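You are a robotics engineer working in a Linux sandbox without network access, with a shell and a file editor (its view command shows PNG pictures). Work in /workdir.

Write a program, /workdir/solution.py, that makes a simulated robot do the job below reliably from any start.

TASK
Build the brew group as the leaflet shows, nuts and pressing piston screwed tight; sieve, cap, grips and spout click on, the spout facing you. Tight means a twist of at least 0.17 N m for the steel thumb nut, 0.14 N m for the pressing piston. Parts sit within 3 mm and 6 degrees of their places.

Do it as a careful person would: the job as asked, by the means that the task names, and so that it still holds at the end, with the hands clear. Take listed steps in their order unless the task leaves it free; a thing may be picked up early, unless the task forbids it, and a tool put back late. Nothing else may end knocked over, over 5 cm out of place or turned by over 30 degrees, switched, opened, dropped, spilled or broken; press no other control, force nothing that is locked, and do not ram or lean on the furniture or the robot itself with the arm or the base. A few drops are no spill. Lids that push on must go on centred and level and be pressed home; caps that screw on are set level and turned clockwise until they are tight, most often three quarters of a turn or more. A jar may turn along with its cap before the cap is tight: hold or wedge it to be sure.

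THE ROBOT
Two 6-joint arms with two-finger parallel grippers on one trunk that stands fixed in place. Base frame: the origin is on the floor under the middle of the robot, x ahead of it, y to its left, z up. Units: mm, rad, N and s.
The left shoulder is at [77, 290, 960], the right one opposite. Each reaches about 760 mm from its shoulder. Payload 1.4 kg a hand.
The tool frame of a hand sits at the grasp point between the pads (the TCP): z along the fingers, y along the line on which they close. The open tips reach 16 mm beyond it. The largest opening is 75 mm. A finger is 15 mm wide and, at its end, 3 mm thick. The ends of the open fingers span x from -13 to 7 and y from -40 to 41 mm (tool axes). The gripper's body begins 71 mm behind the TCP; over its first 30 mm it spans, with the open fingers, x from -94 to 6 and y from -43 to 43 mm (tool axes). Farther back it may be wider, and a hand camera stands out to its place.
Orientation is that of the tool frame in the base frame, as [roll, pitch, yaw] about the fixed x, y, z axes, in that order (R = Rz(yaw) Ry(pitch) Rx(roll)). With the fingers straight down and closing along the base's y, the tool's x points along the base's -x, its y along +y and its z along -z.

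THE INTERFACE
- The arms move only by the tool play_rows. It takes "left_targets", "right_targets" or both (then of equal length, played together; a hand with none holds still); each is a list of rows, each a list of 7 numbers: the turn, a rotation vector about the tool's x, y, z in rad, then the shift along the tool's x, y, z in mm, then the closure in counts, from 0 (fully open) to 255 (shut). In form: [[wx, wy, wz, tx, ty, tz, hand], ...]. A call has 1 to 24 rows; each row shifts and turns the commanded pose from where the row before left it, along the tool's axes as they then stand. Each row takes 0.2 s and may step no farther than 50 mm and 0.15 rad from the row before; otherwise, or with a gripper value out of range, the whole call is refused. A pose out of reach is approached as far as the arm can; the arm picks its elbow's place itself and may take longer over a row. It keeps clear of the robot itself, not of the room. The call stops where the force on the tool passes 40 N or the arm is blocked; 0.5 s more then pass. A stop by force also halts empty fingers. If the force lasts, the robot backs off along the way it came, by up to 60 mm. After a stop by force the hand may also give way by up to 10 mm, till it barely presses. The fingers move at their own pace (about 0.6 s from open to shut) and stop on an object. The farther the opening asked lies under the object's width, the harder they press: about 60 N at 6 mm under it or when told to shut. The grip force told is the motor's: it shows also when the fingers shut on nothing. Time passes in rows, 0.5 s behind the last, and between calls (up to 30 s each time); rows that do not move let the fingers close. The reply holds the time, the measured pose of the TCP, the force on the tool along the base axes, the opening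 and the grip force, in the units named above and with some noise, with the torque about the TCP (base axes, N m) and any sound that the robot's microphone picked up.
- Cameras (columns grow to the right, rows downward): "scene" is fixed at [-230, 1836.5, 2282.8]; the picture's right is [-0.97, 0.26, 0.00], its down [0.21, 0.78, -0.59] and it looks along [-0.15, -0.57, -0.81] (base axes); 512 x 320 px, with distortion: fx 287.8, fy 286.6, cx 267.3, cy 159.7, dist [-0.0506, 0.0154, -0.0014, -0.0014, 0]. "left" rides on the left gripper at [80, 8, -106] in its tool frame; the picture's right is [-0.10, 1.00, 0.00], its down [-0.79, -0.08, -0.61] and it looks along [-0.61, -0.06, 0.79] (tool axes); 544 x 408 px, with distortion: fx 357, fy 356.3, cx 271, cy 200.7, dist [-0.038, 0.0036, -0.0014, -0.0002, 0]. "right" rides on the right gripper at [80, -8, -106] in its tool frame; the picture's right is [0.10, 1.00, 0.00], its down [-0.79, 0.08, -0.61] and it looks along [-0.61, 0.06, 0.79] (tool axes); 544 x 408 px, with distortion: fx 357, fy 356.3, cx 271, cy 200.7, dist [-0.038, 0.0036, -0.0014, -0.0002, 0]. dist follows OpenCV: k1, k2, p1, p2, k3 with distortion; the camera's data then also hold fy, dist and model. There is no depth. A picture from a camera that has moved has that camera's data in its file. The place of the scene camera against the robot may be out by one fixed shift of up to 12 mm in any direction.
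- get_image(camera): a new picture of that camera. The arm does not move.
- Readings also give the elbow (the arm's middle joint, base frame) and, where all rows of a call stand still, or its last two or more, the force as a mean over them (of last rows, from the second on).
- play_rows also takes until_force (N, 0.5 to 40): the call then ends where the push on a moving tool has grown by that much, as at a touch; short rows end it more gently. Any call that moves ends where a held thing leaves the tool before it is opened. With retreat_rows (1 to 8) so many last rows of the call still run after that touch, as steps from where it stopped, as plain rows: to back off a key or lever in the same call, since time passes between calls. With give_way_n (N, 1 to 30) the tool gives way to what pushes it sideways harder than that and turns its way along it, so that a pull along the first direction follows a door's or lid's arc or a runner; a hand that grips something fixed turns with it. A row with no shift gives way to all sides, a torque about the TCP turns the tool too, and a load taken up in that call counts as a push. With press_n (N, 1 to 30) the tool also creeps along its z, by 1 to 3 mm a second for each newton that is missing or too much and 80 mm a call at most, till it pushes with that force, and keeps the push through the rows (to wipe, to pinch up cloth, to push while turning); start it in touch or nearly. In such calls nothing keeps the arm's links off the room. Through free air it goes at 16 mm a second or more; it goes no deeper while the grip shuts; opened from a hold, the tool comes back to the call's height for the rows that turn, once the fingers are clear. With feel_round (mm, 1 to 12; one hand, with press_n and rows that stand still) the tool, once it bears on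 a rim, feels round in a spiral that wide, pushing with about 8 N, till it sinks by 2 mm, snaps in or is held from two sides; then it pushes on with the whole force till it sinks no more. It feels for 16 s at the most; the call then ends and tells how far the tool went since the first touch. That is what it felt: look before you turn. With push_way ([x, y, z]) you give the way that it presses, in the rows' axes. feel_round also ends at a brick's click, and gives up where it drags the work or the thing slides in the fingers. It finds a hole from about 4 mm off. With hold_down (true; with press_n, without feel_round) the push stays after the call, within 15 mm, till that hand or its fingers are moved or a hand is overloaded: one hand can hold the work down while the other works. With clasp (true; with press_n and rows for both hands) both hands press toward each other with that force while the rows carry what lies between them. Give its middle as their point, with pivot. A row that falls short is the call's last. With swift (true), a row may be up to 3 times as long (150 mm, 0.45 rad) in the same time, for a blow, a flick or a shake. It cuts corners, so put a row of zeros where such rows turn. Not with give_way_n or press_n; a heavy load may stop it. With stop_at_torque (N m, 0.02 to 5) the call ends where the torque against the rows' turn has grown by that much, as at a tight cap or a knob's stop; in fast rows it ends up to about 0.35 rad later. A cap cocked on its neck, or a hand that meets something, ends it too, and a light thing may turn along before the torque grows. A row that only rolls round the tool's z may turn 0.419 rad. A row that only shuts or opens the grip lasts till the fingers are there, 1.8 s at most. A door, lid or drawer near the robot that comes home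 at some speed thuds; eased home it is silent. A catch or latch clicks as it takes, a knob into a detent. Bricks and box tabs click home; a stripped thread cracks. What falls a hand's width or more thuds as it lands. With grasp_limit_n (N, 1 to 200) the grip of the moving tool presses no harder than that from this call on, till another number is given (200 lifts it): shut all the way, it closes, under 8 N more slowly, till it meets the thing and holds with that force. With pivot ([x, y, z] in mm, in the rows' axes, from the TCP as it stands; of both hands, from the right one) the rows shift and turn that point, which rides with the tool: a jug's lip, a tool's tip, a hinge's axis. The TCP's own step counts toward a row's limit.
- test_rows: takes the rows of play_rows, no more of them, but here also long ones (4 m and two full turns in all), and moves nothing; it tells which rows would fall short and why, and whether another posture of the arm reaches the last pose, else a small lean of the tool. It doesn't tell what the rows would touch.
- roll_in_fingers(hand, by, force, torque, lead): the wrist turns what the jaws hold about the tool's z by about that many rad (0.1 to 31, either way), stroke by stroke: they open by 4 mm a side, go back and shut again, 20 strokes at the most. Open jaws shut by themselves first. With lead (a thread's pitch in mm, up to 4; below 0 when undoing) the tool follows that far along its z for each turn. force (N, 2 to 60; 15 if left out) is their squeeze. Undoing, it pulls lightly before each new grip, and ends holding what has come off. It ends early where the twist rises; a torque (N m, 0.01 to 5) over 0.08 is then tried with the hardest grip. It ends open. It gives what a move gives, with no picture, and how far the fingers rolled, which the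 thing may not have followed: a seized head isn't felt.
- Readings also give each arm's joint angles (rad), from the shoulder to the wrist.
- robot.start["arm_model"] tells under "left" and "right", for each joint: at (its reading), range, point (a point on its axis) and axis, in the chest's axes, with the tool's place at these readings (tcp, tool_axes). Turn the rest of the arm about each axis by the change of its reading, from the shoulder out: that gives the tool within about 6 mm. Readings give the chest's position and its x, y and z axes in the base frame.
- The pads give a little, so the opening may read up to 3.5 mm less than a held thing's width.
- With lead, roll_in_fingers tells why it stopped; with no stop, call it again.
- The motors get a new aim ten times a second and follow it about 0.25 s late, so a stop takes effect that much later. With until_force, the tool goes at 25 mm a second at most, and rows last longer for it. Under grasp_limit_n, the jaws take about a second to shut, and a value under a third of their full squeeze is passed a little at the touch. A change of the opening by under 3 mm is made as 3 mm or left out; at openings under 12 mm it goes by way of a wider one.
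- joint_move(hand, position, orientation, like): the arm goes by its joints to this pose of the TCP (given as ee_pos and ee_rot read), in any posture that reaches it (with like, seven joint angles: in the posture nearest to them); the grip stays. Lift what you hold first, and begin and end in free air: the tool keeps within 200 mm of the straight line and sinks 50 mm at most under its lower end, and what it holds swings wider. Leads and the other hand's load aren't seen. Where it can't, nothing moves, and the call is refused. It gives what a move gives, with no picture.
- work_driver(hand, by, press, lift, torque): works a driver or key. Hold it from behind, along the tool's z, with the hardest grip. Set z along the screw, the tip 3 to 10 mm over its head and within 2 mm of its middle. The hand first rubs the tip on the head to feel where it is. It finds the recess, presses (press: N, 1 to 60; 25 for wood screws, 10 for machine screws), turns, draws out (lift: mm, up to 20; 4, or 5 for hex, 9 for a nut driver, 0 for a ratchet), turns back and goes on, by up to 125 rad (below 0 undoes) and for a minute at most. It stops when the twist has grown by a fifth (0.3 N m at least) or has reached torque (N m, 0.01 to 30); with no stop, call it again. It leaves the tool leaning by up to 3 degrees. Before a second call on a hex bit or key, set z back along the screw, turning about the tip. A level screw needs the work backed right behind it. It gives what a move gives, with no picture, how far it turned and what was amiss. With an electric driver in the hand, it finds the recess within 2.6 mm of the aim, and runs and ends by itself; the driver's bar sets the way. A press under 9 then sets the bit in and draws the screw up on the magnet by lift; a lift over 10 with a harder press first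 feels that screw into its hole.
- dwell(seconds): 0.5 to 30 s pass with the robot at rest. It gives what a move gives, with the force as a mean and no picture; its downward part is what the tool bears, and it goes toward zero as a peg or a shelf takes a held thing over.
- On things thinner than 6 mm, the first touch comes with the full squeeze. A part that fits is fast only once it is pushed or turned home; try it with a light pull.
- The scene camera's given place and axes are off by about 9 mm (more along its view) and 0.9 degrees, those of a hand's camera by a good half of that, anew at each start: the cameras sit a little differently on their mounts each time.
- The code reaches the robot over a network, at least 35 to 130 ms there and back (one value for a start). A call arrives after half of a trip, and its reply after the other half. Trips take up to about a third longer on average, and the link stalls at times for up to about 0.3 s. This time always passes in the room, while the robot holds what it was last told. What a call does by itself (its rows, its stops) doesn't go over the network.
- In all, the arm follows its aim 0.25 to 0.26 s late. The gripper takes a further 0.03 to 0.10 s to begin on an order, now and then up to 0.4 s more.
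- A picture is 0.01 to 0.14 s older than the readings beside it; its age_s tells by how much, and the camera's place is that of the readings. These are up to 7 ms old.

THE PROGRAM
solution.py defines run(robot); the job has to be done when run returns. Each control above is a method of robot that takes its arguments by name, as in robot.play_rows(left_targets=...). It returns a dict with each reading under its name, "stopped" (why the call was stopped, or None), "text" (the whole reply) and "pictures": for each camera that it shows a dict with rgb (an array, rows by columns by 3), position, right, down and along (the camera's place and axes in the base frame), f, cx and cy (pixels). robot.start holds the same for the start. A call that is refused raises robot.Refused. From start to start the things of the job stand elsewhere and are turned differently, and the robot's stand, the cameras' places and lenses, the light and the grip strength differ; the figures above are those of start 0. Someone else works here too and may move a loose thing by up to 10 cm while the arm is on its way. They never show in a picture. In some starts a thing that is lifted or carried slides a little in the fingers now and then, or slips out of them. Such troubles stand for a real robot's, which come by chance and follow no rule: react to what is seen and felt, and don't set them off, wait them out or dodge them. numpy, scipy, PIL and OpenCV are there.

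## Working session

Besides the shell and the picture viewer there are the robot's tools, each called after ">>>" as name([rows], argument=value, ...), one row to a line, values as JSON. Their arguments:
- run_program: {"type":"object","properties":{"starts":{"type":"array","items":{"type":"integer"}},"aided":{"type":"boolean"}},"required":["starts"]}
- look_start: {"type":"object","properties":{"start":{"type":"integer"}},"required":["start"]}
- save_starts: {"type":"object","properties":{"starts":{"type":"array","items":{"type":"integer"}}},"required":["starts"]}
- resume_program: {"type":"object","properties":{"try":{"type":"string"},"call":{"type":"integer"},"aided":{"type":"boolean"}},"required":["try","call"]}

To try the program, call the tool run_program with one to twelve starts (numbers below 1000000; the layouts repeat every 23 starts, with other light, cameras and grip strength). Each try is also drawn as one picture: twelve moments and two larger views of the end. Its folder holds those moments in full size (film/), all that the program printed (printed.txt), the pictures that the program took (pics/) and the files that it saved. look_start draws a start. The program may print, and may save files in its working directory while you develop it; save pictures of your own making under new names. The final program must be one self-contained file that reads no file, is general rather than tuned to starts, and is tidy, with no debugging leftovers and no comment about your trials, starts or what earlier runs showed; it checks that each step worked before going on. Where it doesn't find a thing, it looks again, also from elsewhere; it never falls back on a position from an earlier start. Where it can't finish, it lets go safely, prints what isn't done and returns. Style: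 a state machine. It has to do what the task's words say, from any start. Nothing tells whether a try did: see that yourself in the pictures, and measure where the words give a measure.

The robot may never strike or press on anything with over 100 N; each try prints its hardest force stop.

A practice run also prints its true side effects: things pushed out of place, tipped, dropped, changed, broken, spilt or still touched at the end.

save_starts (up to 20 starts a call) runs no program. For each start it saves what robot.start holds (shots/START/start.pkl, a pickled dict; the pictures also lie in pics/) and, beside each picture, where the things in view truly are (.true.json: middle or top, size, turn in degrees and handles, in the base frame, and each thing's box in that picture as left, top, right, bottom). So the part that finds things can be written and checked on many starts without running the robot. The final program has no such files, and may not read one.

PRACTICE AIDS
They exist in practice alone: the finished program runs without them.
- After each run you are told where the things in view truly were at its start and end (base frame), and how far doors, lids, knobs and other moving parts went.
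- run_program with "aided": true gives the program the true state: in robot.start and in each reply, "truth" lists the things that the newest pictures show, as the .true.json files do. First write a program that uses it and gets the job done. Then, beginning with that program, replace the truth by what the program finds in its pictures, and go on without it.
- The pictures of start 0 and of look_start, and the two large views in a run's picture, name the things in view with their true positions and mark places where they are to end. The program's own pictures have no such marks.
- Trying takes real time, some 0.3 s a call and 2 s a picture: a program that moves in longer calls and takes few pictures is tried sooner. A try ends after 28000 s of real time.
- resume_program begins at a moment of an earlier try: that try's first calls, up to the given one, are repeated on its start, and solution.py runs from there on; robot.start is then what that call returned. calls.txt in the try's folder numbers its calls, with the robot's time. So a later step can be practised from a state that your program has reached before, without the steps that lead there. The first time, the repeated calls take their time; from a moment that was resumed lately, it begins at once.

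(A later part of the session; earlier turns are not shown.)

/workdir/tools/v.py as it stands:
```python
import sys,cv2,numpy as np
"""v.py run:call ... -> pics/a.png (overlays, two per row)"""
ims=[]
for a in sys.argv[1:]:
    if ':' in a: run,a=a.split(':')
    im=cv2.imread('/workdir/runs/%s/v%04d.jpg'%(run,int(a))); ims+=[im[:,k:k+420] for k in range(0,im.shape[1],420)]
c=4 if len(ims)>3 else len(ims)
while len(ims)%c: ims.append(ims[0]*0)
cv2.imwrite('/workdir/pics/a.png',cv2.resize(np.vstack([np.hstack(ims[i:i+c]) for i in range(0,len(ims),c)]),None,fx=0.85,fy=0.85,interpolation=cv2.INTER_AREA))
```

```bash
cd /workdir; cat src/c2_parts.py src/c1_gripper.py
```

```text
# ---------------------------------------------------------------- the things' shapes
# Each stands on its origin as it does in the brew group; the label and the spout face -y.

TABLE = 740.0
BOARD_TOP = TABLE + 8
BOARD_HALF = np.array([145.0, 135.0])
ROD_X, ROD_TOP, FRAME_X, TAB_X = 40.0, 139.2, 56.2, 67.1
PIN_HOLE = np.array([6.0, -13.1, 26.3])


def base_solid():
    pieces = [box((-92, 92), (-62, 62), (0, 10.2)), box((-65.9, 65.9), (-32.15, 32.15), (10.2, 13.1)),
              box((-13.1, 13.1), (-13.1, 13.1), (13.1, 39.3))]
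    for s in (1, -1):
        pieces += [rod(7.45, 13.1, 39.9, shift(s * ROD_X)),
                   Turned([(0, 39.9), (3.95, 39.9), (3.95, ROD_TOP - 2), (2.5, ROD_TOP), (0, ROD_TOP)], shift(s * ROD_X))]
        for t in (1, -1):
            walls = ((50, 62.6, 26.75, 29.4), (50, 52.7, 17.1, 26.75), (59.9, 62.6, 17.1, 26.75))
            pieces += [box((s * x0, s * x1), (t * y0, t * y1), (13.1, 36)) for x0, x1, y0, y1 in walls]
    label = drawn([(-85.5, -59, 10.2), (-6.9, -59, 10.2), (-6.9, -45.7, 10.2), (-85.5, -45.7, 10.2)], Z, 2)
    solid = Solid(pieces, [label, mouth(39.3 * Z, Z, 6.2), mouth(PIN_HOLE, -Y, 2.6), mouth(PIN_HOLE * [1, -1, 1], Y, 2.6)], 2)
    return solid.without_foot()


def cylinder_solid():
    pieces = [Turned([(19.8, 0), (23.55, 0), (23.55, 38.6), (26, 38.6), (26, 43.1), (25.2, 43.9), (22.8, 43.9), (19.8, 40.8)])]
    for s in (1, -1):
        pieces += [tube(4.65, 7.95, 0, 19.6, shift(s * ROD_X)), box((s * 22, s * 34), (-2, 2), (0, 19.6))]
    return Solid(pieces)


def plate_solid():
    pieces = [box((-76, 76), (-28, 28), (1.1, 6.4)), box((-73, 73), (-25, 25), (0, 1.1)), tube(19.9, 22.6, -0.01, 8.4)]
    for s in (1, -1):
        pieces += [box((-58, 58), (s * 25.4, s * 28), (6.4, 10.3)), box((s * TAB_X - 3, s * TAB_X + 3), (-8, 8), (6.4, 13.9))]
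    solid = Solid(pieces, [mouth([s * ROD_X, 0, 6.4], Z, 4.7) for s in (1, -1)], 1.6).without_foot()
    solid.cloud = solid.cloud[np.hypot(solid.cloud[:, 0], solid.cloud[:, 1]) > 19.5]
    return solid


def grip_solid():
    head = Hull([(s * x, t * y, z) for s in (1, -1) for t in (1, -1)
                 for x, y, z in ((6.9, 14.9, 8.6), (6.9, 14.9, 13.4), (5.7, 13.7, 14.6))])
    slot = drawn([(-3.2, -8.5, 0), (3.2, -8.5, 0), (3.2, 8.5, 0), (-3.2, 8.5, 0)], -Z, 1.0)
    return Solid([box((-7, 7), (-15, 15), (0, 8)), head], [slot])


PLANK = Solid([box(*np.c_[-BOARD_HALF, BOARD_HALF], (0, 8))], spacing=4.0, grain=40.0)
HOLDERS = {
    "parts board": Solid(
        [tube(6.5, 12.5, 8, 29.7, shift(-105, -95)), box((-81, -73), (-43, -27), (8, 12.6))]
        + [box((-122, -110), (y - 1.5, y + 1.5), (8, 11)) for y in (-43.3, -26.7)]
        + [box((-109.2, -100.8), (y - 20.3, y + 20.3), (8, 15.2)) for y in (30, 100)]
        + [rod(13.4, 8, 18.3, shift(-105, y)) for y in (30, 100)]
        + [rod(4, 8, 28, shift(-15, y)) for y in (25, 85)]
        + [box((72, 108), (y - 3, y + 3), (8, 30)) for y in (-76.5, -63.5, 13.5, 26.5)]),
    "fittings board": Solid([tube(6.5, 12.5, 8, 16.7, shift(-60, 100)), rod(3.5, 8, 15.4, shift(-65, -25))]
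                            + [box((75, 128), (y - 4, y + 4), (8, 15.7)) for y in (-20, 90)]),
}
RACKED = {"piston ring": [shift(-105, 30, 15)], "sieve": [shift(-105, 100, 15)],
          "spring": [shift(-15, y, 8) for y in (25, 85)], "side frame": [standing(90, y, 8, np.pi / 2) for y in (-70, 20)]}
SOLIDS = {
    "base": base_solid(),
    **{kind: Solid(PLANK.pieces + holders.pieces, spacing=3.5, grain=40.0) for kind, holders in HOLDERS.items()},
    "ejector piston": Solid([Turned([
        (0, 0), (4.9, 0), (5.85, 1), (5.85, 7.7), (2.65, 7.7), (2.65, 17.9), (5.85, 17.9), (5.85, 29.3), (18.8, 29.3),
        (18.8, 33.9), (14.75, 33.9), (14.75, 43.5), (13.3, 45), (0, 45)])]),
    "locking pin": Solid([Turned([
        (0, 0), (1.3, 0), (2.3, 1.2), (2.3, 30.2), (4.4, 30.2), (4.4, 41), (6.95, 41), (6.95, 59.2), (6, 60.2),
        (0, 60.2)])]),
    "piston ring": Solid([Turned([
        (16.2, 0), (18.5, 0), (19.5, 1), (19.5, 5), (18.5, 6), (16.2, 6), (15.3, 5), (15.3, 1)])]),
    "sieve": Solid([Turned([(0, 4.5), (15.2, 4.5), (15.2, 0), (18.9, 0), (18.9, 6), (18, 6.9), (0, 6.9)])]),
    "cylinder": cylinder_solid(),
    "spring": Solid([tube(4.9, 6.7, 0, 58)]),
    "side frame": Solid([box((-2.9, 2.9), (-25.9, 25.9), (0, 105.8))], spacing=1.6),
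    "head plate": plate_solid(),
    "thumb nut": Solid([Turned([(4.25, 0), (8, 0), (8, 4.5), (12.3, 4.5), (12.3, 14.1), (11.5, 14.9), (4.25, 14.9)])]),
    "pressing piston": Solid([Turned([
        (0, 0), (18.1, 0), (19.1, 1), (19.1, 26), (23, 26), (23, 29.3), (13.6, 29.3), (13.6, 39.5), (13.9, 39.8),
        (13.9, 59.6), (6.35, 59.6), (6.35, 40), (0, 40)])]),
    "plunger": Solid([Turned([(0, 0), (4.7, 0), (5.9, 1.2), (5.9, 28.7), (4.6, 30), (0, 30)])]),
    "cap": Solid([Turned([
        (0, 10), (6.2, 10), (6.2, 1.5), (7.5, 0), (11.95, 0), (11.95, 13.8), (10.5, 14.9), (3.9, 14.9), (3.9, 22.8),
        (2.9, 23.8), (0, 23.8)])]),
    "spout": Solid([Turned([(0, 9), (4.3, 9), (4.3, 0), (7.9, 0), (7.9, 17.5), (6.4, 19), (0, 19)]),
                    Turned([(0, 5), (4, 5), (4, 31.1), (3.2, 31.9), (0, 31.9)], shift(z=14.1) @ turn(X, np.pi / 2))]),
    "grip": grip_solid(),
}
PAINT = {"base": ("light", "dark"), "head plate": ("dark",), "cylinder": ("brown",), "side frame": ("light", "dark"),
         "pressing piston": ("light",), "ejector piston": ("light",), "sieve": ("light",), "spring": ("light",),
         "locking pin": ("green",), "piston ring": ("orange",), "thumb nut": ("light",), "cap": ("blue",),
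         "grip": ("red",), "spout": ("dark",), "plunger": ("brass",), "parts board": ("wood",), "fittings board": ("wood",)}
WEIGHT = {"side frame": 0.9, "head plate": 0.7, "cylinder": 0.4, "pressing piston": 0.6, "thumb nut": 0.3}
TWOFOLD = ("cylinder", "side frame", "head plate", "grip")
NOT_ROUND = TWOFOLD + ("base", "spout")
EITHER_WAY_UP = ("piston ring", "spring", "plunger", "side frame")


def symmetries(kind, steps=24):
    """The turns about its own axis after which a part looks the same."""
    count = 2 if kind in TWOFOLD else 1 if kind in NOT_ROUND else steps
    return np.array([turn(Z, 2 * np.pi * k / count) for k in range(count)])


@functools.cache
def centre_of_mass(kind):
    solid = SOLIDS[kind]
    inner = np.random.default_rng(0).uniform(solid.middle - solid.half, solid.middle + solid.half, (6000, 3))
    return np.mean([apply(S, inner[solid.holds(inner)].mean(0)) for S in symmetries(kind)], 0)


def falls_back(kind, rest, tipped):
    """Whether a part that is tipped out of a rest sinks all the way back into it."""
    ups = unit(np.linspace(rest[2, :3], tipped[2, :3], 8))
    return (np.diff(((centre_of_mass(kind) - SOLIDS[kind].extremes) @ ups.T).max(0)) > 0).all()


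@functools.cache
def rests(kind):
    """The ways a thing can lie on a level floor with its middle over the origin; upright comes first."""
    solid, centre, ups = SOLIDS[kind], centre_of_mass(kind), [Z]
    planes = ConvexHull(solid.extremes - centre).equations
    feet = -planes[:, :3] * planes[:, 3:]
    planes = planes[(feet @ planes[:, :3].T + planes[:, 3]).max(1) < 0.002]
    for up in -planes[np.argsort(-planes[:, 3]), :3] if kind != "base" else ():
        same = symmetries(kind, 72)[:, :3, :3] @ up
        if kind in EITHER_WAY_UP:
            same = np.r_[same, same * [1, -1, -1]]
        if (same @ np.transpose(ups)).max() < np.cos(20 * DEG):
            ups.append(up)
    poses = [pose(R=swing(up, Z)) @ pose(-solid.middle) for up in ups]
    return [shift(z=-apply(T, solid.extremes)[:, 2].min()) @ T for T in poses]


class Thing:
    def __init__(self, kind, T):
        self.kind, self.solid, self.T = kind, SOLIDS[kind], T

    @property
    def middle(self):
        return apply(self.T, self.solid.middle)

    @property
    def cloud(self):
        return apply(self.T, self.solid.cloud)

    def shown(self, weight=1.0):
        return Shown(self.solid, [Link(self.T)], weight)


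# ---------------------------------------------------------------- the gripper's shape (tool frame)

HANDS = ("left", "right")
SIDE = {"left": 1, "right": -1}
OTHER = {"left": "right", "right": "left"}
WIDEST = 75.0
TIP = 15.3
FINGER_LEVELS = (  # z, back x, front x, inner y, outer y; y counts from the face of the tip
    (TIP, -5.75, 6.5, 0.0, 2.73), (-11.4, -30.9, 6.3, 1.0, 7.53), (-42.0, -56.0, 6.05, 2.3, 20.4),
    (-54.2, -94.0, 5.95, 2.8, 25.55), (-61.9, -94.0, 5.9, 3.1, 24.75))


def finger_solid(hand, side):
    """One finger with its slide, as it stands when the gripper is shut."""
    slices = [[(x, side * y, level[0]) for x in level[1:3] for y in level[3:]] for level in FINGER_LEVELS]
    slide = box((-44, 6) if side == SIDE[hand] else (-94, -44), (-35.5 * side, 24 * side), (-78, -62.5))
    return Solid([Hull(a + b) for a, b in zip(slices, slices[1:])] + [slide], spacing=2.5, grain=4.0)


def nominal_mount(hand):
    s = SIDE[hand]
    axes = np.c_[[-0.098 * s, 0.995, 0], [-0.787, -0.0775 * s, -0.612], [-0.609, -0.06 * s, 0.791]]
    return pose([79.5, 7.8 * s, -106.5], Rotation.from_matrix(axes).as_matrix())


def finger_outline(hand, width):
    """Points and tangents along the fingers' outline as the hand's own camera sees it."""
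    outer = [np.array([front, y, z]) for z, _, front, _, y in FINGER_LEVELS]
    back = np.array([(-5.75, -0.07, TIP), (-27.15, 0.85, -7), (-41.73, 1.62, -26), (-55.95, 2.28, -42)])
    lip, root = np.array([6.5, -0.07, TIP]), outer[4]
    both = [(outer[0], outer[1], 14), (outer[1], outer[3], 30), (lip, outer[0], 2), (lip, back[0], 6),
            (back[0], back[1], 16), (back[1], back[2], 14)]
    with_slide = [((5.9, -15, -63.07), (5.9, -28, -63.07), 14), ((3, -35.4, -65), (3, -35.4, -70), 5)]
    plain = [(outer[3], root, 6), (back[2], back[3], 10), (root, root - 14 * X, 12), (root - 19 * Y, root - 3 * Y, 12)]
    rows = []
    for side in (1, -1):
        for a, b, count in both + (with_slide if side == SIDE[hand] else plain):
            way = np.subtract(b, a)
            rows += [np.array([a + (0.08 + 0.84 * s) * way + width / 2 * Y, unit(way)]) * [1, side, 1]
                     for s in spread(count, 1)]
    return np.array(rows).transpose(1, 0, 2)


FINGERS = {(hand, side): finger_solid(hand, side) for hand in HANDS for side in (1, -1)}
PALM = Solid([box((-87, -1), (-48, 48), (-92, -74)), rod(31, -205, -92, shift(-44))], spacing=6.0, grain=9.0)
CAMERA_ARM = Solid([box((-14, 80), (-12, 12), (-124, -110)), box((70, 108), (-22, 22), (-136, -98))], spacing=6.0, grain=9.0)
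HAND_BALLS = np.array([(-44, 0, -125, 45), (-44, 0, -75, 72), (-12, 0, -15, 48), (88, 0, -117, 35), (35, 0, -117, 25)], float)
```

```bash
cd /workdir; cat src/k_grasp.py; sed -n 268,275p runs/025_start4/calls.txt | cut -c1-400; ls runs/025_start4 | tr '\n' ' ' | cut -c1-1200
```

```text
# ---------------------------------------------------------------- grasps

HOLDS = {  # where the fingers may close on a part: point, direction, width, how far the tips reach past, and a cost
    "ejector piston": [((0, 0, 41.5), X, 29.5, 3.5, 0), ((0, 0, 31.6), X, 37.6, 6, 0.3)],
    "locking pin": [((0, 0, 53), X, 13.9, 2, 0), ((0, 0, 50), X, 13.9, -0.5, 0.4), ((0, 0, 30.1), Z, 60.2, 3, 2)],
    "piston ring": [((0, 0, 3), X, 39, 4, 0), ((0, 0, 4), X, 39, 2.5, 0.5)],
    "sieve": [((0, 0, 4), X, 37.8, 3.5, 0), ((0, 0, 4), X, 37.8, 2, 0.5)],
    "cylinder": [((0, 0, 41), Y, 52, 7, 0), ((0, 0, 26), Y, 47.1, 6, 0.7)],
    "spring": [((0, 0, 50), X, 13.4, 6, 0), ((0, 0, 42), X, 13.4, 4, 0.5)],
    "side frame": [((0, 0, 94), Y, 51.8, 10, 0.3), ((0, 0, 80), Y, 51.8, 1.5, 1)] + [((0, y, 96), X, 5.8, 4, 0) for y in (-19, 19)],
    "head plate": [((x, 0, 6.5), Y, 57.5, 4, abs(x) / 40) for x in (0, -25, 25, -50, 50)]
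    + [((x, 0, 5.5), X, 58, 2, 2) for x in (-47, 47)] + [((x, 0, 11), X, 6, 2, 2.5) for x in (-TAB_X, TAB_X)],
    "thumb nut": [((0, 0, 10), X, 24.6, 4, 0)],
    "pressing piston": [((0, 0, 52), X, 27.8, 7, 0), ((0, 0, 27.7), X, 46, 6, 1.5)],
    "plunger": [((0, 0, 26), X, 11.8, 4, 0), ((0, 0, 22), X, 11.8, 3, 0.5), ((0, 0, 15), Z, 30, 3, 2)],
    "cap": [((0, 0, 8), X, 23.9, 5, 0)],
    "spout": [((0, 0, 10), X, 15.8, 6, 0), ((0, -12, 14.1), Y, 39.8, 2.5, 1)],
    "grip": [((0, 0, 7.3), Y, 30, 4, 0), ((0, 0, 7.3), X, 14, 4, 0.3)],
}
Grasp = collections.namedtuple("Grasp", "T width cost")
Move = collections.namedtuple("Move", "cost arm grasp pick opening goal")


@functools.cache
def grasps(kind):
    """The tool poses, in a part's frame, that hold it with nothing but the pads touching."""
    found, tilts = [], np.arange(-180, 180, 6 if kind == "locking pin" else 10) * DEG
    for point, axis, width, depth, cost in HOLDS[kind]:
        down = X if axis[2] else -Z
        for sign, tilt in itertools.product((1, -1) if kind in NOT_ROUND or axis[2] else (1,), tilts):
            T = pose(point, np.c_[np.cross(sign * axis, down), sign * axis, down]) @ turn(Y, tilt) @ shift(0.2 * depth - 1, 0, depth - TIP)
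            cloud = apply(inv(T), SOLIDS[kind].cloud)
            margin = np.where(abs(cloud[:, 1]) > width / 2 + 1.2, 1.8, -0.4)
            fingers = min((FINGERS["left", s].distance(cloud - s * width / 2 * Y) - margin).min() for s in (1, -1))
            if fingers > 0 and cloud[cloud[:, 0] < 110, 2].min() > -56:
                found.append(Grasp(T, width, cost))
    return found


def alike(kind, T):
    """All the poses in which a part lies just as it does at T."""
    if kind not in NOT_ROUND:
        T = T @ turn(Z, np.arctan2(T[2, 1], T[2, 0]) + np.pi / 2)
    poses = T @ symmetries(kind)
    if kind in EITHER_WAY_UP:
        poses = np.concatenate([poses, poses @ shift(z=2 * SOLIDS[kind].middle[2]) @ turn(X, np.pi)])
    return poses


def steady_rests(kind, now):
    """The rests to lay a part down in, none worse than its present one, each in the ways that differ to the fingers."""
    found = []
    for rest in rests(kind):
        rolls = kind not in NOT_ROUND and abs(rest[2, 2]) < 0.99
        steady = sum(falls_back(kind, rest, turn(axis, 7 * DEG) @ rest) for axis in (X, Y, -X, -Y)) >= 3
        if (steady or rolls) and lean_of(kind, rest) < lean_of(kind, now) + 20 * DEG:
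            found += list(alike(kind, rest)[::1 if kind in NOT_ROUND else 12 if rolls else 24])
    return found


def strain(arm, tools, ways):
    """How awkward tool poses are for an arm that also has to get away from them along the ways; inf where it cannot."""
    postures = arm.rough_joints(tools)
    spare = np.min([leeway(postures)] + [leeway(arm.rough_joints(pose(way) @ tools)) + 0.03 for way in ways], 0)
    lowest = (tools[..., 2, :3] @ HAND_CORNERS.T).min(-1) + tools[..., 2, 3]
    cost = (3 * (0.25 - spare).clip(0) + 0.08 * postures[..., 5] ** 2 + 0.3 * postures[..., 4] ** 2
            + 0.6 * np.arccos(-tools[..., 2, 2].clip(-1, 1)) ** 2 + 3 * tools[..., 2, 1] ** 2)
    return np.where((spare > 0.08) & (lowest > TABLE + 4) & (abs(tools[..., 2, 1]) < 0.5), cost, np.inf)


def tightness(space, tool, way, width):
    """The least clearance along a straight way from a tool pose."""
    least = AMPLE
    for share in np.linspace(0, 1, int(np.linalg.norm(way) / 18) + 2):
        least = min(least, space.clearance(space.arm.rough_joints(pose(share * way) @ tool), width))
        if least < 0:
            break
    return least


def cheapest(costs, surcharge, limit=np.inf, most=40):
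    """The least cost and its index, where a surcharge that takes time to reckon is added as needed."""
    best = limit, None
    for k in np.argsort(costs)[:most]:
        if costs[k] < best[0] - 0.05:
            best = min(best, (costs[k] + surcharge(k), k), key=first)
    return best if best[1] is not None else (np.inf, None)


class Handling:
    """The ways in which the arms can take one part and bring it to its seat, or to a better place on the bench."""

    def __init__(self, arms, bench, thing, step, seat, bold=False):
        """Bold picks may be a little askew, and may come down on a board's edge. A part in hand keeps its grasp."""
        self.bench, self.thing, self.kind, self.grasps = bench, thing, thing.kind, grasps(thing.kind)
        if holders := [arm for arm in arms if arm.held is thing]:
            arms, self.grasps = holders, [Grasp(inv(arm.in_hand), arm.width + 1, 0) for arm in holders]
        self.holds = np.array([grasp.T for grasp in self.grasps])[:, None]
        self.spaces = {arm: Space(arm, bench, thing, graze=9 if bold else 0.5) for arm in arms}
        self.pairs = list(itertools.product(arms, range(len(self.grasps))))
        self.way_in = (step.depth + 22 - 12 * seat[2, 2]) * seat[:3, 2]
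        askew = [pose(thing.middle) @ turn(Z, yaw * DEG) @ pose(-thing.middle) for yaw in ((0, -12, 12) if bold else (0,))]
        self.picks = np.concatenate([T @ alike(self.kind, thing.T) for T in askew]) @ self.holds
        self.places = seat @ symmetries(self.kind) @ self.holds
        own = np.array([[grasp.cost] for grasp in self.grasps])
        tilt = np.arccos(-self.places[..., 2, 2].clip(-1, 1))
        self.pick_strain = {arm: own if arm.held else strain(arm, self.picks, [LIFT * Z]) + own for arm in arms}
        self.place_strain = {arm: strain(arm, self.places, [self.way_in]) + step.fuss * tilt ** 2 for arm in arms}
        for costs in self.place_strain.values() if step.thread else ():  # room for the first quarter turn
            costs += sum(np.roll(costs - costs.min(1, keepdims=True, initial=99), k, 1).clip(0, 0.6) for k in (2, 4, 6))
        self.pick, self.place = functools.cache(self.pick), functools.cache(self.place)

    def opening(self, arm, tool, width):
        """A surcharge for a tight spot, and how wide to open the fingers there."""
        best, space = (np.inf, 0), self.spaces[arm]
        if arm.held:
            return 0, width
        shut = min(space.gap(solid, tool @ T, space.points) for spare in (0, 3) for solid, T in arm.shapes(width + 2 * spare)[:2])
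        for spare in (10, 6, 3.5) if shut > 0.5 else ():
            opening = min(width + 2 * spare, WIDEST)
            gap = tightness(space, tool, LIFT * Z, opening)
            cost = 0.2 * max(5 - gap, 0) + 0.1 * max(5 - shut, 0) + 0.08 * (10 - spare)
            best = min(best, (cost if gap > 0.5 else np.inf, opening))
            if gap > 4 or gap < -8:
                break
        return best

    def pick(self, arm, g):
        return cheapest(self.pick_strain[arm][g], lambda k: self.opening(arm, self.picks[g, k], self.grasps[g].width)[0])

    def place(self, arm, g):
        def surcharge(k):
            gap = min(tightness(self.spaces[arm], self.places[g, k], self.way_in, self.grasps[g].width + spare)
                      for spare in (0, 2 * LET_GO))
            return 0.2 * max(6 - gap, 0) if gap > 0.5 else np.inf
        return cheapest(self.place_strain[arm][g], surcharge)

    def move(self, cost, arm, g, goal):
        tool = self.picks[g, self.pick(arm, g)[1]]
        return Move(cost, arm, self.grasps[g], tool, self.opening(arm, tool, self.grasps[g].width)[1], goal)

    def to_seat(self):
        """The best move straight to the seat, or None. Its goal is counted from the seat."""
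        least = np.array([self.pick_strain[arm][g].min() + self.place_strain[arm][g].min() for arm, g in self.pairs])
        cost, k = cheapest(least, lambda k: self.pick(*self.pairs[k])[0] + self.place(*self.pairs[k])[0] - least[k])
        if k is None:
            return None
        arm, g = self.pairs[k]
        return self.move(cost, arm, g, symmetries(self.kind)[self.place(arm, g)[1]])

    def free_spots(self, allowed):
        """Level places with room round them: one handy for each arm, and one between them."""
        bench, radius = self.bench, self.thing.solid.radius
        taken = np.zeros(PLAN.shape[:2], bool)
        taken[cells_of(next(iter(self.spaces.values())).points)] = True
        ground = bench.ground(PLAN)
        level = np.maximum(depth_in(ground > TABLE), depth_in(ground == TABLE))
        room = np.minimum(depth_in(~taken), bench.room - 10) - radius
        worth = np.where(allowed & (level > radius + 8) & (room > 12), 5 * room.clip(None, 50), -np.inf)
        for anchor in ((430, 290), (430, -270), (400, 0)):
            cell = np.unravel_index((worth - np.linalg.norm(PLAN[..., :2] - anchor, axis=2)).argmax(), worth.shape)
            if np.isfinite(worth[cell]):
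                yield np.r_[PLAN[cell][:2], ground[cell]]

    def prospects(self, poses):
        """What it would cost to bring the part to its seat from each of the poses; where it cannot be, how it leans."""
        tools = np.array([alike(self.kind, T) for T in poses])[:, None] @ self.holds
        own = np.array([grasp.cost for grasp in self.grasps])
        costs = [strain(arm, tools, [LIFT * Z]).min(2) + own + [self.place(arm, g)[0] for g in range(len(own))]
                 for arm in self.spaces]
        return np.minimum(np.min(costs, (0, 2)), 12 + 4 * lean_of(self.kind, poses[0]))

    def to_bench(self, allowed=True):
        """The best move to a place on the bench, or None. A part may be let go tilted where it drops into its rest."""
        options, extremes = [], self.thing.solid.extremes
        for spot, rest in itertools.product(self.free_spots(allowed), steady_rests(self.kind, self.thing.T)):
            poses = np.array([standing(*spot, yaw) @ rest for yaw in np.arange(0, 360, 20) * DEG])
            round_ = self.kind not in NOT_ROUND and abs(rest[2, 2]) > 0.99
            after = np.resize(self.prospects(poses[:1] if round_ else poses), len(poses)) + 0.5 * lean_of(self.kind, rest)
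            for arm, g in self.pairs:
                least, axis = self.pick_strain[arm][g].min(), (rest @ self.grasps[g].T)[:3, 1]
                for tilt in (0, -10, 10, -20, 20, -30, 30) if np.isfinite(least) and abs(axis[2]) < 0.5 else ():
                    tipped = turn(unit(axis * [1, 1, 0]), tilt * DEG) @ rest
                    if tilt == 0 or falls_back(self.kind, rest, turn(unit(axis * [1, 1, 0]), 1.4 * tilt * DEG) @ rest):
                        goals = poses @ inv(rest) @ shift(z=-apply(tipped, extremes)[:, 2].min()) @ tipped
                        costs = least + after + strain(arm, goals @ self.grasps[g].T, [LIFT * Z]) + abs(tilt) / 60
                        options += [(costs[k], arm, g, goals[k]) for k in np.argsort(costs)[:4] if np.isfinite(costs[k])]

        def surcharge(k):
            _, arm, g, goal = options[k]
            extra = self.pick(arm, g)[0] - self.pick_strain[arm][g].min()
            if np.isfinite(extra):
                gap = tightness(self.spaces[arm], goal @ self.grasps[g].T, LIFT * Z, min(self.grasps[g].width + 16, WIDEST))
                extra += 0.2 * max(4 - gap, 0) if gap > 0.5 else np.inf
            return extra

        cost, k = cheapest(np.array([option[0] for option in options]), surcharge, most=600)
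        return None if k is None else self.move(cost, *options[k][1:])

    def anyhow(self):
        """The easiest move that lays a held part on the bench, however it then comes to lie."""
        (arm, _), extremes = self.pairs[0], apply(inv(self.grasps[0].T), self.thing.solid.extremes)
        options = itertools.product(self.free_spots(True), range(-90, 91, 30), (-20, 0, 20, 40))
        tools = [hand_pose(spot, heading * DEG, pitch * DEG) for spot, heading, pitch in options]
        tools = np.array([shift(z=max(TIP, -(extremes @ T[2, :3]).min())) @ T for T in tools])
        goals = tools @ inv(self.grasps[0].T)
        costs = strain(arm, tools, [LIFT * Z]) + [lean_of(self.kind, T) for T in goals]
        return Move(costs.min(), arm, self.grasps[0], None, None, goals[costs.argmin()])


268 656.5 s play_rows
269 658.3 s play_rows
270 660.2 s play_rows
271 662.4 s play_rows
272 664.4 s play_rows
273 665.2 s joint_move
274 666.2 s joint_move
275 667.0 s play_rows
calls.txt ck0000.pkl ck0066.pkl ck0086.pkl ck0105.pkl ck0115.pkl ck0124.pkl ck0133.pkl ck0141.pkl ck0143.pkl ck0153.pkl ck0161.pkl ck0187.pkl ck0189.pkl ck0191.pkl ck0211.pkl ck0216.pkl ck0226.pkl ck0228.pkl ck0230.pkl ck0241.pkl ck0251.pkl ck0260.pkl ck0262.pkl ck0273.pkl ck0279.pkl ck0294.pkl ck0300.pkl ck0316.pkl film film.png motion.pkl out.txt pics printed.txt solution.py v0070.jpg v0074.jpg v0091.jpg v0095.jpg v0147.jpg v0149.jpg v0158.jpg v0161.jpg v0191.jpg v0195.jpg v0198.jpg v0216.jpg v0230.jpg v0265.jpg v0283.jpg v0286.jpg v0288.jpg v0304.jpg v0307.jpg v0310.jpg 
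```

```bash
cd /workdir; python3 tools/v.py 025_start4:265 283 288 304; cat fitm/tr.py; python3 fitm/tr.py 025_start4 266 273
```

```text
exec(open('/workdir/tools/dev.py').read())
st=pickle.load(open('/workdir/shots/0/start.pkl','rb')); A={h:Arm(h,st) for h in HANDS}
run,lo,hi=sys.argv[1],int(sys.argv[2]),int(sys.argv[3]); f=lambda v:' '.join('%4d'%round(x) for x in v)
for r in motion(run):
    n,h,q0,a0,aims,q1,held,stack=r[:8]
    if lo<=n<=hi and len(aims): print(n,stack[-2][:6],len(aims),'moved',f((q1-q0)*1e3),'| lag',f((aims[-1]-q1)*1e3),'| felt',f(-jacobian(h,q1).T@np.r_[r[8],np.array(r[9])*1e3]/STIFFNESS*1e3))
    if n==lo: d,fr=A[h].resistance(q1); print('q',q1,'droop',f(d*1e3),'fr',f(fr*1e3))
266 follow 5 moved    0   81   32 -115    1    2 | lag   -1   17    8  -16    4    9 | felt   -2    5    4    7  -11    6
q [0.3  0.41 2.19 0.3  0.19 0.57] droop    0    3    1    1    0    0 fr    5   18   12   12   10   11
267 follow 6 moved    7   42   14  -58   -5   -9 | lag    5   21    8  -18   -9   -5 | felt   -1    6    3   -4   -7   -1
268 settle 6 moved   -2   -2    1  -12    4    2 | lag    2   24   -2  -16  -13   -2 | felt    0    0   -5  -28   -5    3
269 settle 6 moved   -1    3    0    1    1    0 | lag    1   21   -2   -1   -1    0 | felt    0    2    1    0    0    0
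270 settle 6 moved    0   -4    1   -1    0    0 | lag    0   24   -3    0    0    0 | felt    0   -1   -3  -19    0    1
271 grip 1 moved    0    1    0    0    0    0 | lag    0   24   -3    0    0    0 | felt    2    8    5    5    9    0
272 follow 6 moved   -8 -130  -46  173    0    9 | lag   -4  -18  -22   16    1    4 | felt    2   -6   -4   -3   12    0
```

View /workdir/pics/a.png

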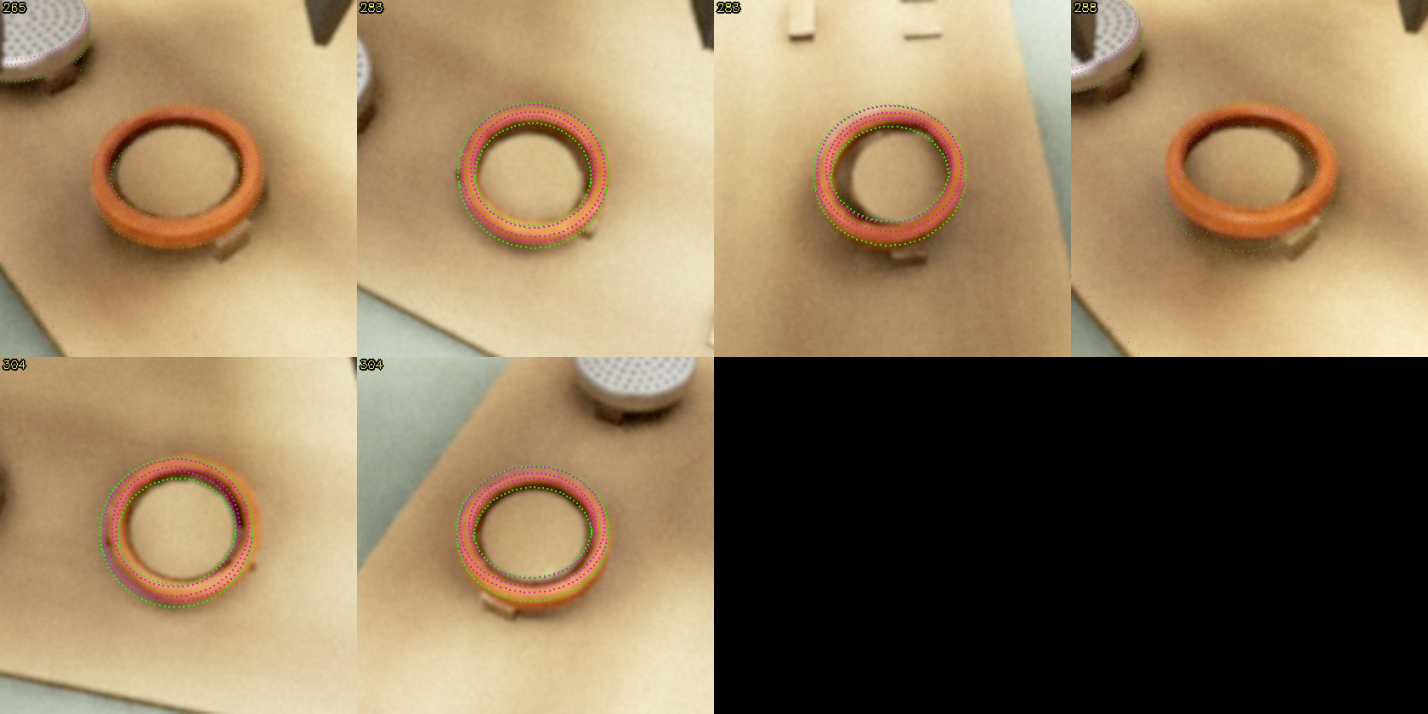

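```bash
cd /workdir; grep -l "take piston ring" runs/*/out.txt; for f in $(grep -l "take piston ring" runs/0{1,2}[0-4,6-9]*/out.txt); do echo $f; grep -A14 "take piston ring" $f | grep -v settle | cut -c1-190 | head -30; done; grep -B1 -A8 "take piston ring" runs/025_start4/out.txt | cut -c1-400 | head -12
```

```text
runs/021_start16/out.txt
runs/023_start16/out.txt
runs/025_start16/out.txt
runs/025_start4/out.txt
runs/021_start16/out.txt
 168   take piston ring left 0.23 [-0.5, 0.5, 1.0]
 168 == fetch piston ring cpu 65 wall 588 pics 42 t 372
 172   found piston ring 0.84 [388.0, 302.0, 758.0] yaw 2 lean 0 off [3.0, 0.8, -0.0] true yaw -88.0 tilt 0
 172   plan seat 0.9 left pick20 put20 w39+20 [0. 0. 0.]
 174   take piston ring left 0.75 [0.3, -0.2, 1.3]
 178   shut 40.6 39 0.82 [-1.5, 0.5, -0.3, 0.1, -0.2, -0.1]
 181   shut 40.6 39 1.1 [0.7, 0.5, 2.4, -0.1, -0.2, -0.0]
 183   shut 40.9 39 0.56 [0.9, 0.6, 2.7, -0.1, -0.1, -0.0]
 186 == fetch piston ring cpu 66 wall 630 pics 45 t 403
 190   found piston ring 0.79 [388.0, 301.0, 758.0] yaw 2 lean 0 off [2.8, 1.4, -0.0] true yaw -88.0 tilt 0
 190   plan seat 0.9 left pick20 put20 w39+20 [0. 0. 0.]
 192   take piston ring left 0.76 [0.9, -0.5, 1.2]
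 196   shut 40.9 39 1.4 [-1.9, 0.0, -0.8, -0.1, -0.1, -0.1]
 201   shut 40.6 39 0.6 [2.5, -0.0, 1.6, 0.3, 0.3, 0.1]
 205   shut 40.6 39 0.83 [0.7, 0.1, 2.0, 0.1, -0.1, 0.1]
 208 == fetch piston ring cpu 67 wall 686 pics 48 t 438
 212   found piston ring 0.7 [388.0, 301.0, 759.0] yaw -5 lean 0 off [3.1, 0.7, 0.7] true yaw -88.0 tilt 0
 212   plan seat 0.8 left pick20 put20 w39+20 [0. 0. 0.]
 214   take piston ring left 0.76 [0.6, -0.3, 1.2]
 217   shut 40.6 39 1.4 [-0.55, -0.85, -0.99, -0.08, -0.17, 0.41]
 221   shut 40.6 39 1.7 [-1.6, -1.6, 1.5, 0.1, -0.5, 0.2]
 224   shut 36.4 39 0.88 [1.3, -1.4, 3.1, 0.3, 0.1, 0.1]
 225 == fit piston ring cpu 69 wall 737 pics 51 t 469
Trouble: the piston ring slipped from the fingers.
 226 == recover piston ring cpu 69 wall 743 pics 51 t 474
 230   found base 0.67 [372.0, 1.0, 810.0] yaw -93 lean 0 off [2.0, -0.3, -0.2] true yaw -93.0 tilt 0
 269   found cylinder 0.59 [480.0, 203.0, 770.0] yaw 92 lean 0 off [0.5, -0.2, 0.2] true yaw -88.0 tilt 0
 269   found sieve 0.76 [383.0, 369.0, 758.0] yaw 2 lean 0 off [0.4, 0.4, 0.5] true yaw -88.0 tilt 0
 269   found piston ring 0.55 [384.0, 302.0, 758.0] yaw 2 lean 0 off [-2.2, 1.6, -0.0] true yaw -83.0 tilt 0
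 269 == choose piston ring cpu 76 wall 853 pics 70 t 552
runs/023_start16/out.txt
 306   take piston ring left 0.26 [-1.8, 0.4, 0.9]
 309   shut 40.2 41 0.8 [0.7, -0.2, -1.3, -0.0, 0.1, 0.2]
 310    ! left 581.1 stopped in row 6 (left hand): the held thing left the tool; the commanded pose is now the measured one ['stopped in row 6 (left hand): the held thing left the tool; the 
 311 == fit piston ring cpu 76 wall 1050 pics 48 t 582
Trouble: the piston ring slipped from the fingers.
 312 == recover piston ring cpu 77 wall 1056 pics 48 t 587
 316   found base 0.64 [376.0, 3.0, 810.0] yaw -89 lean 0 off [1.6, -1.1, -0.2] true yaw -89.0 tilt 0
 355   found cylinder 0.6 [487.0, 204.0, 770.0] yaw 92 lean 0 off [1.0, 0.2, -0.0] true yaw -87.0 tilt 0
 355   found sieve 0.49 [425.0, 384.0, 751.0] yaw -3 lean 0 off [0.6, 1.5, 0.4] true yaw -57.0 tilt 180
 355   found piston ring 0.61 [384.0, 302.0, 758.0] yaw 2 lean 1 off [-1.8, 1.0, 0.0] true yaw -88.0 tilt 5
 355 == choose piston ring cpu 84 wall 1169 pics 67 t 661
 355 == fetch piston ring cpu 84 wall 1169 pics 67 t 661
 355   plan seat 1.4 left pick19 put20 w41+20 [0. 0. 0.]
 357   take piston ring left 0.15 [-0.4, 1.5, 1.6]
 357 == fetch piston ring cpu 85 wall 1180 pics 68 t 671
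 361   found piston ring 0.6 [389.0, 302.0, 759.0] yaw 5 lean 0 off [3.2, 1.0, 0.7] true yaw -88.0 tilt 5
 361   plan seat 1.3 left pick20 put20 w41+20 [0. 0. 0.]
 363   take piston ring left 0.36 [-2.6, -0.5, 1.5]
 366   shut 40.2 41 1.1 [-2.5, -0.7, -0.8, 0.1, -0.1, 0.4]
 367    ! left 693.2 stopped in row 6 (left hand): the held thing left the tool; the commanded pose is now the measured one ['stopped in row 6 (left hand): the held thing left the tool; the 
 368 == fit piston ring cpu 88 wall 1212 pics 71 t 694
Trouble: the piston ring slipped from the fingers.
 369 == recover piston ring cpu 88 wall 1217 pics 71 t 699
 373   found base 0.61 [376.0, 3.0, 810.0] yaw -89 lean 0 off [1.6, -1.2, -0.2] true yaw -89.0 tilt 0
 411   found cylinder 0.57 [490.0, 205.0, 770.0] yaw 92 lean 0 off [1.0, 0.1, 0.1] true yaw -88.0 tilt 0
 411   found sieve 0.55 [420.0, 387.0, 751.0] yaw -15 lean 0 off [-0.1, 1.5, 0.4] true yaw -58.0 tilt 180
 411   found piston ring 0.73 [421.0, 290.0, 751.0] yaw -7 lean 0 off [1.3, 0.5, 0.0] true yaw -134.0 tilt 180
 411 == choose piston ring cpu 102 wall 1325 pics 90 t 770
 262   plan seat 1.7 left pick20 put20 w39+20 [0. 0. 0.]
 265   take piston ring left 0.74 [0.38, 0.59, -0.11]
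 267      settle 2.1 1.5 [1] [0.0, 5.9, 0.0, -10.9, 0.3, 0.0]
 268      settle 0.23 2.5 [1] [0.0, 7.8, 0.0, -0.3, 1.2, 0.0]
 269      settle 0.37 1.4 [1] [0.0, 4.7, 0.0, -1.0, 1.8, 0.0]
 270      settle 0.59 2.5 [1] [0.0, 8.1, 0.0, -2.1, 2.5, 0.0]
 271   shut 37.5 39 0.59 [1.4, 1.0, 2.1, -0.2, 0.6, -0.3]
 272    ! left 664.4 stopped in row 5 (left hand): the held thing left the tool; the commanded pose is now the measured one ['stopped in row 5 (left hand): the held thing left the tool; the commanded pose is now the measured one']
Trouble: the piston ring slipped from the fingers.
 273 == recover piston ring cpu 159 wall 1398 pics 60 t 665 rss 276
--
 286   plan seat 1.8 left pick20 put20 w39+20 [0. 0. 0.]
```

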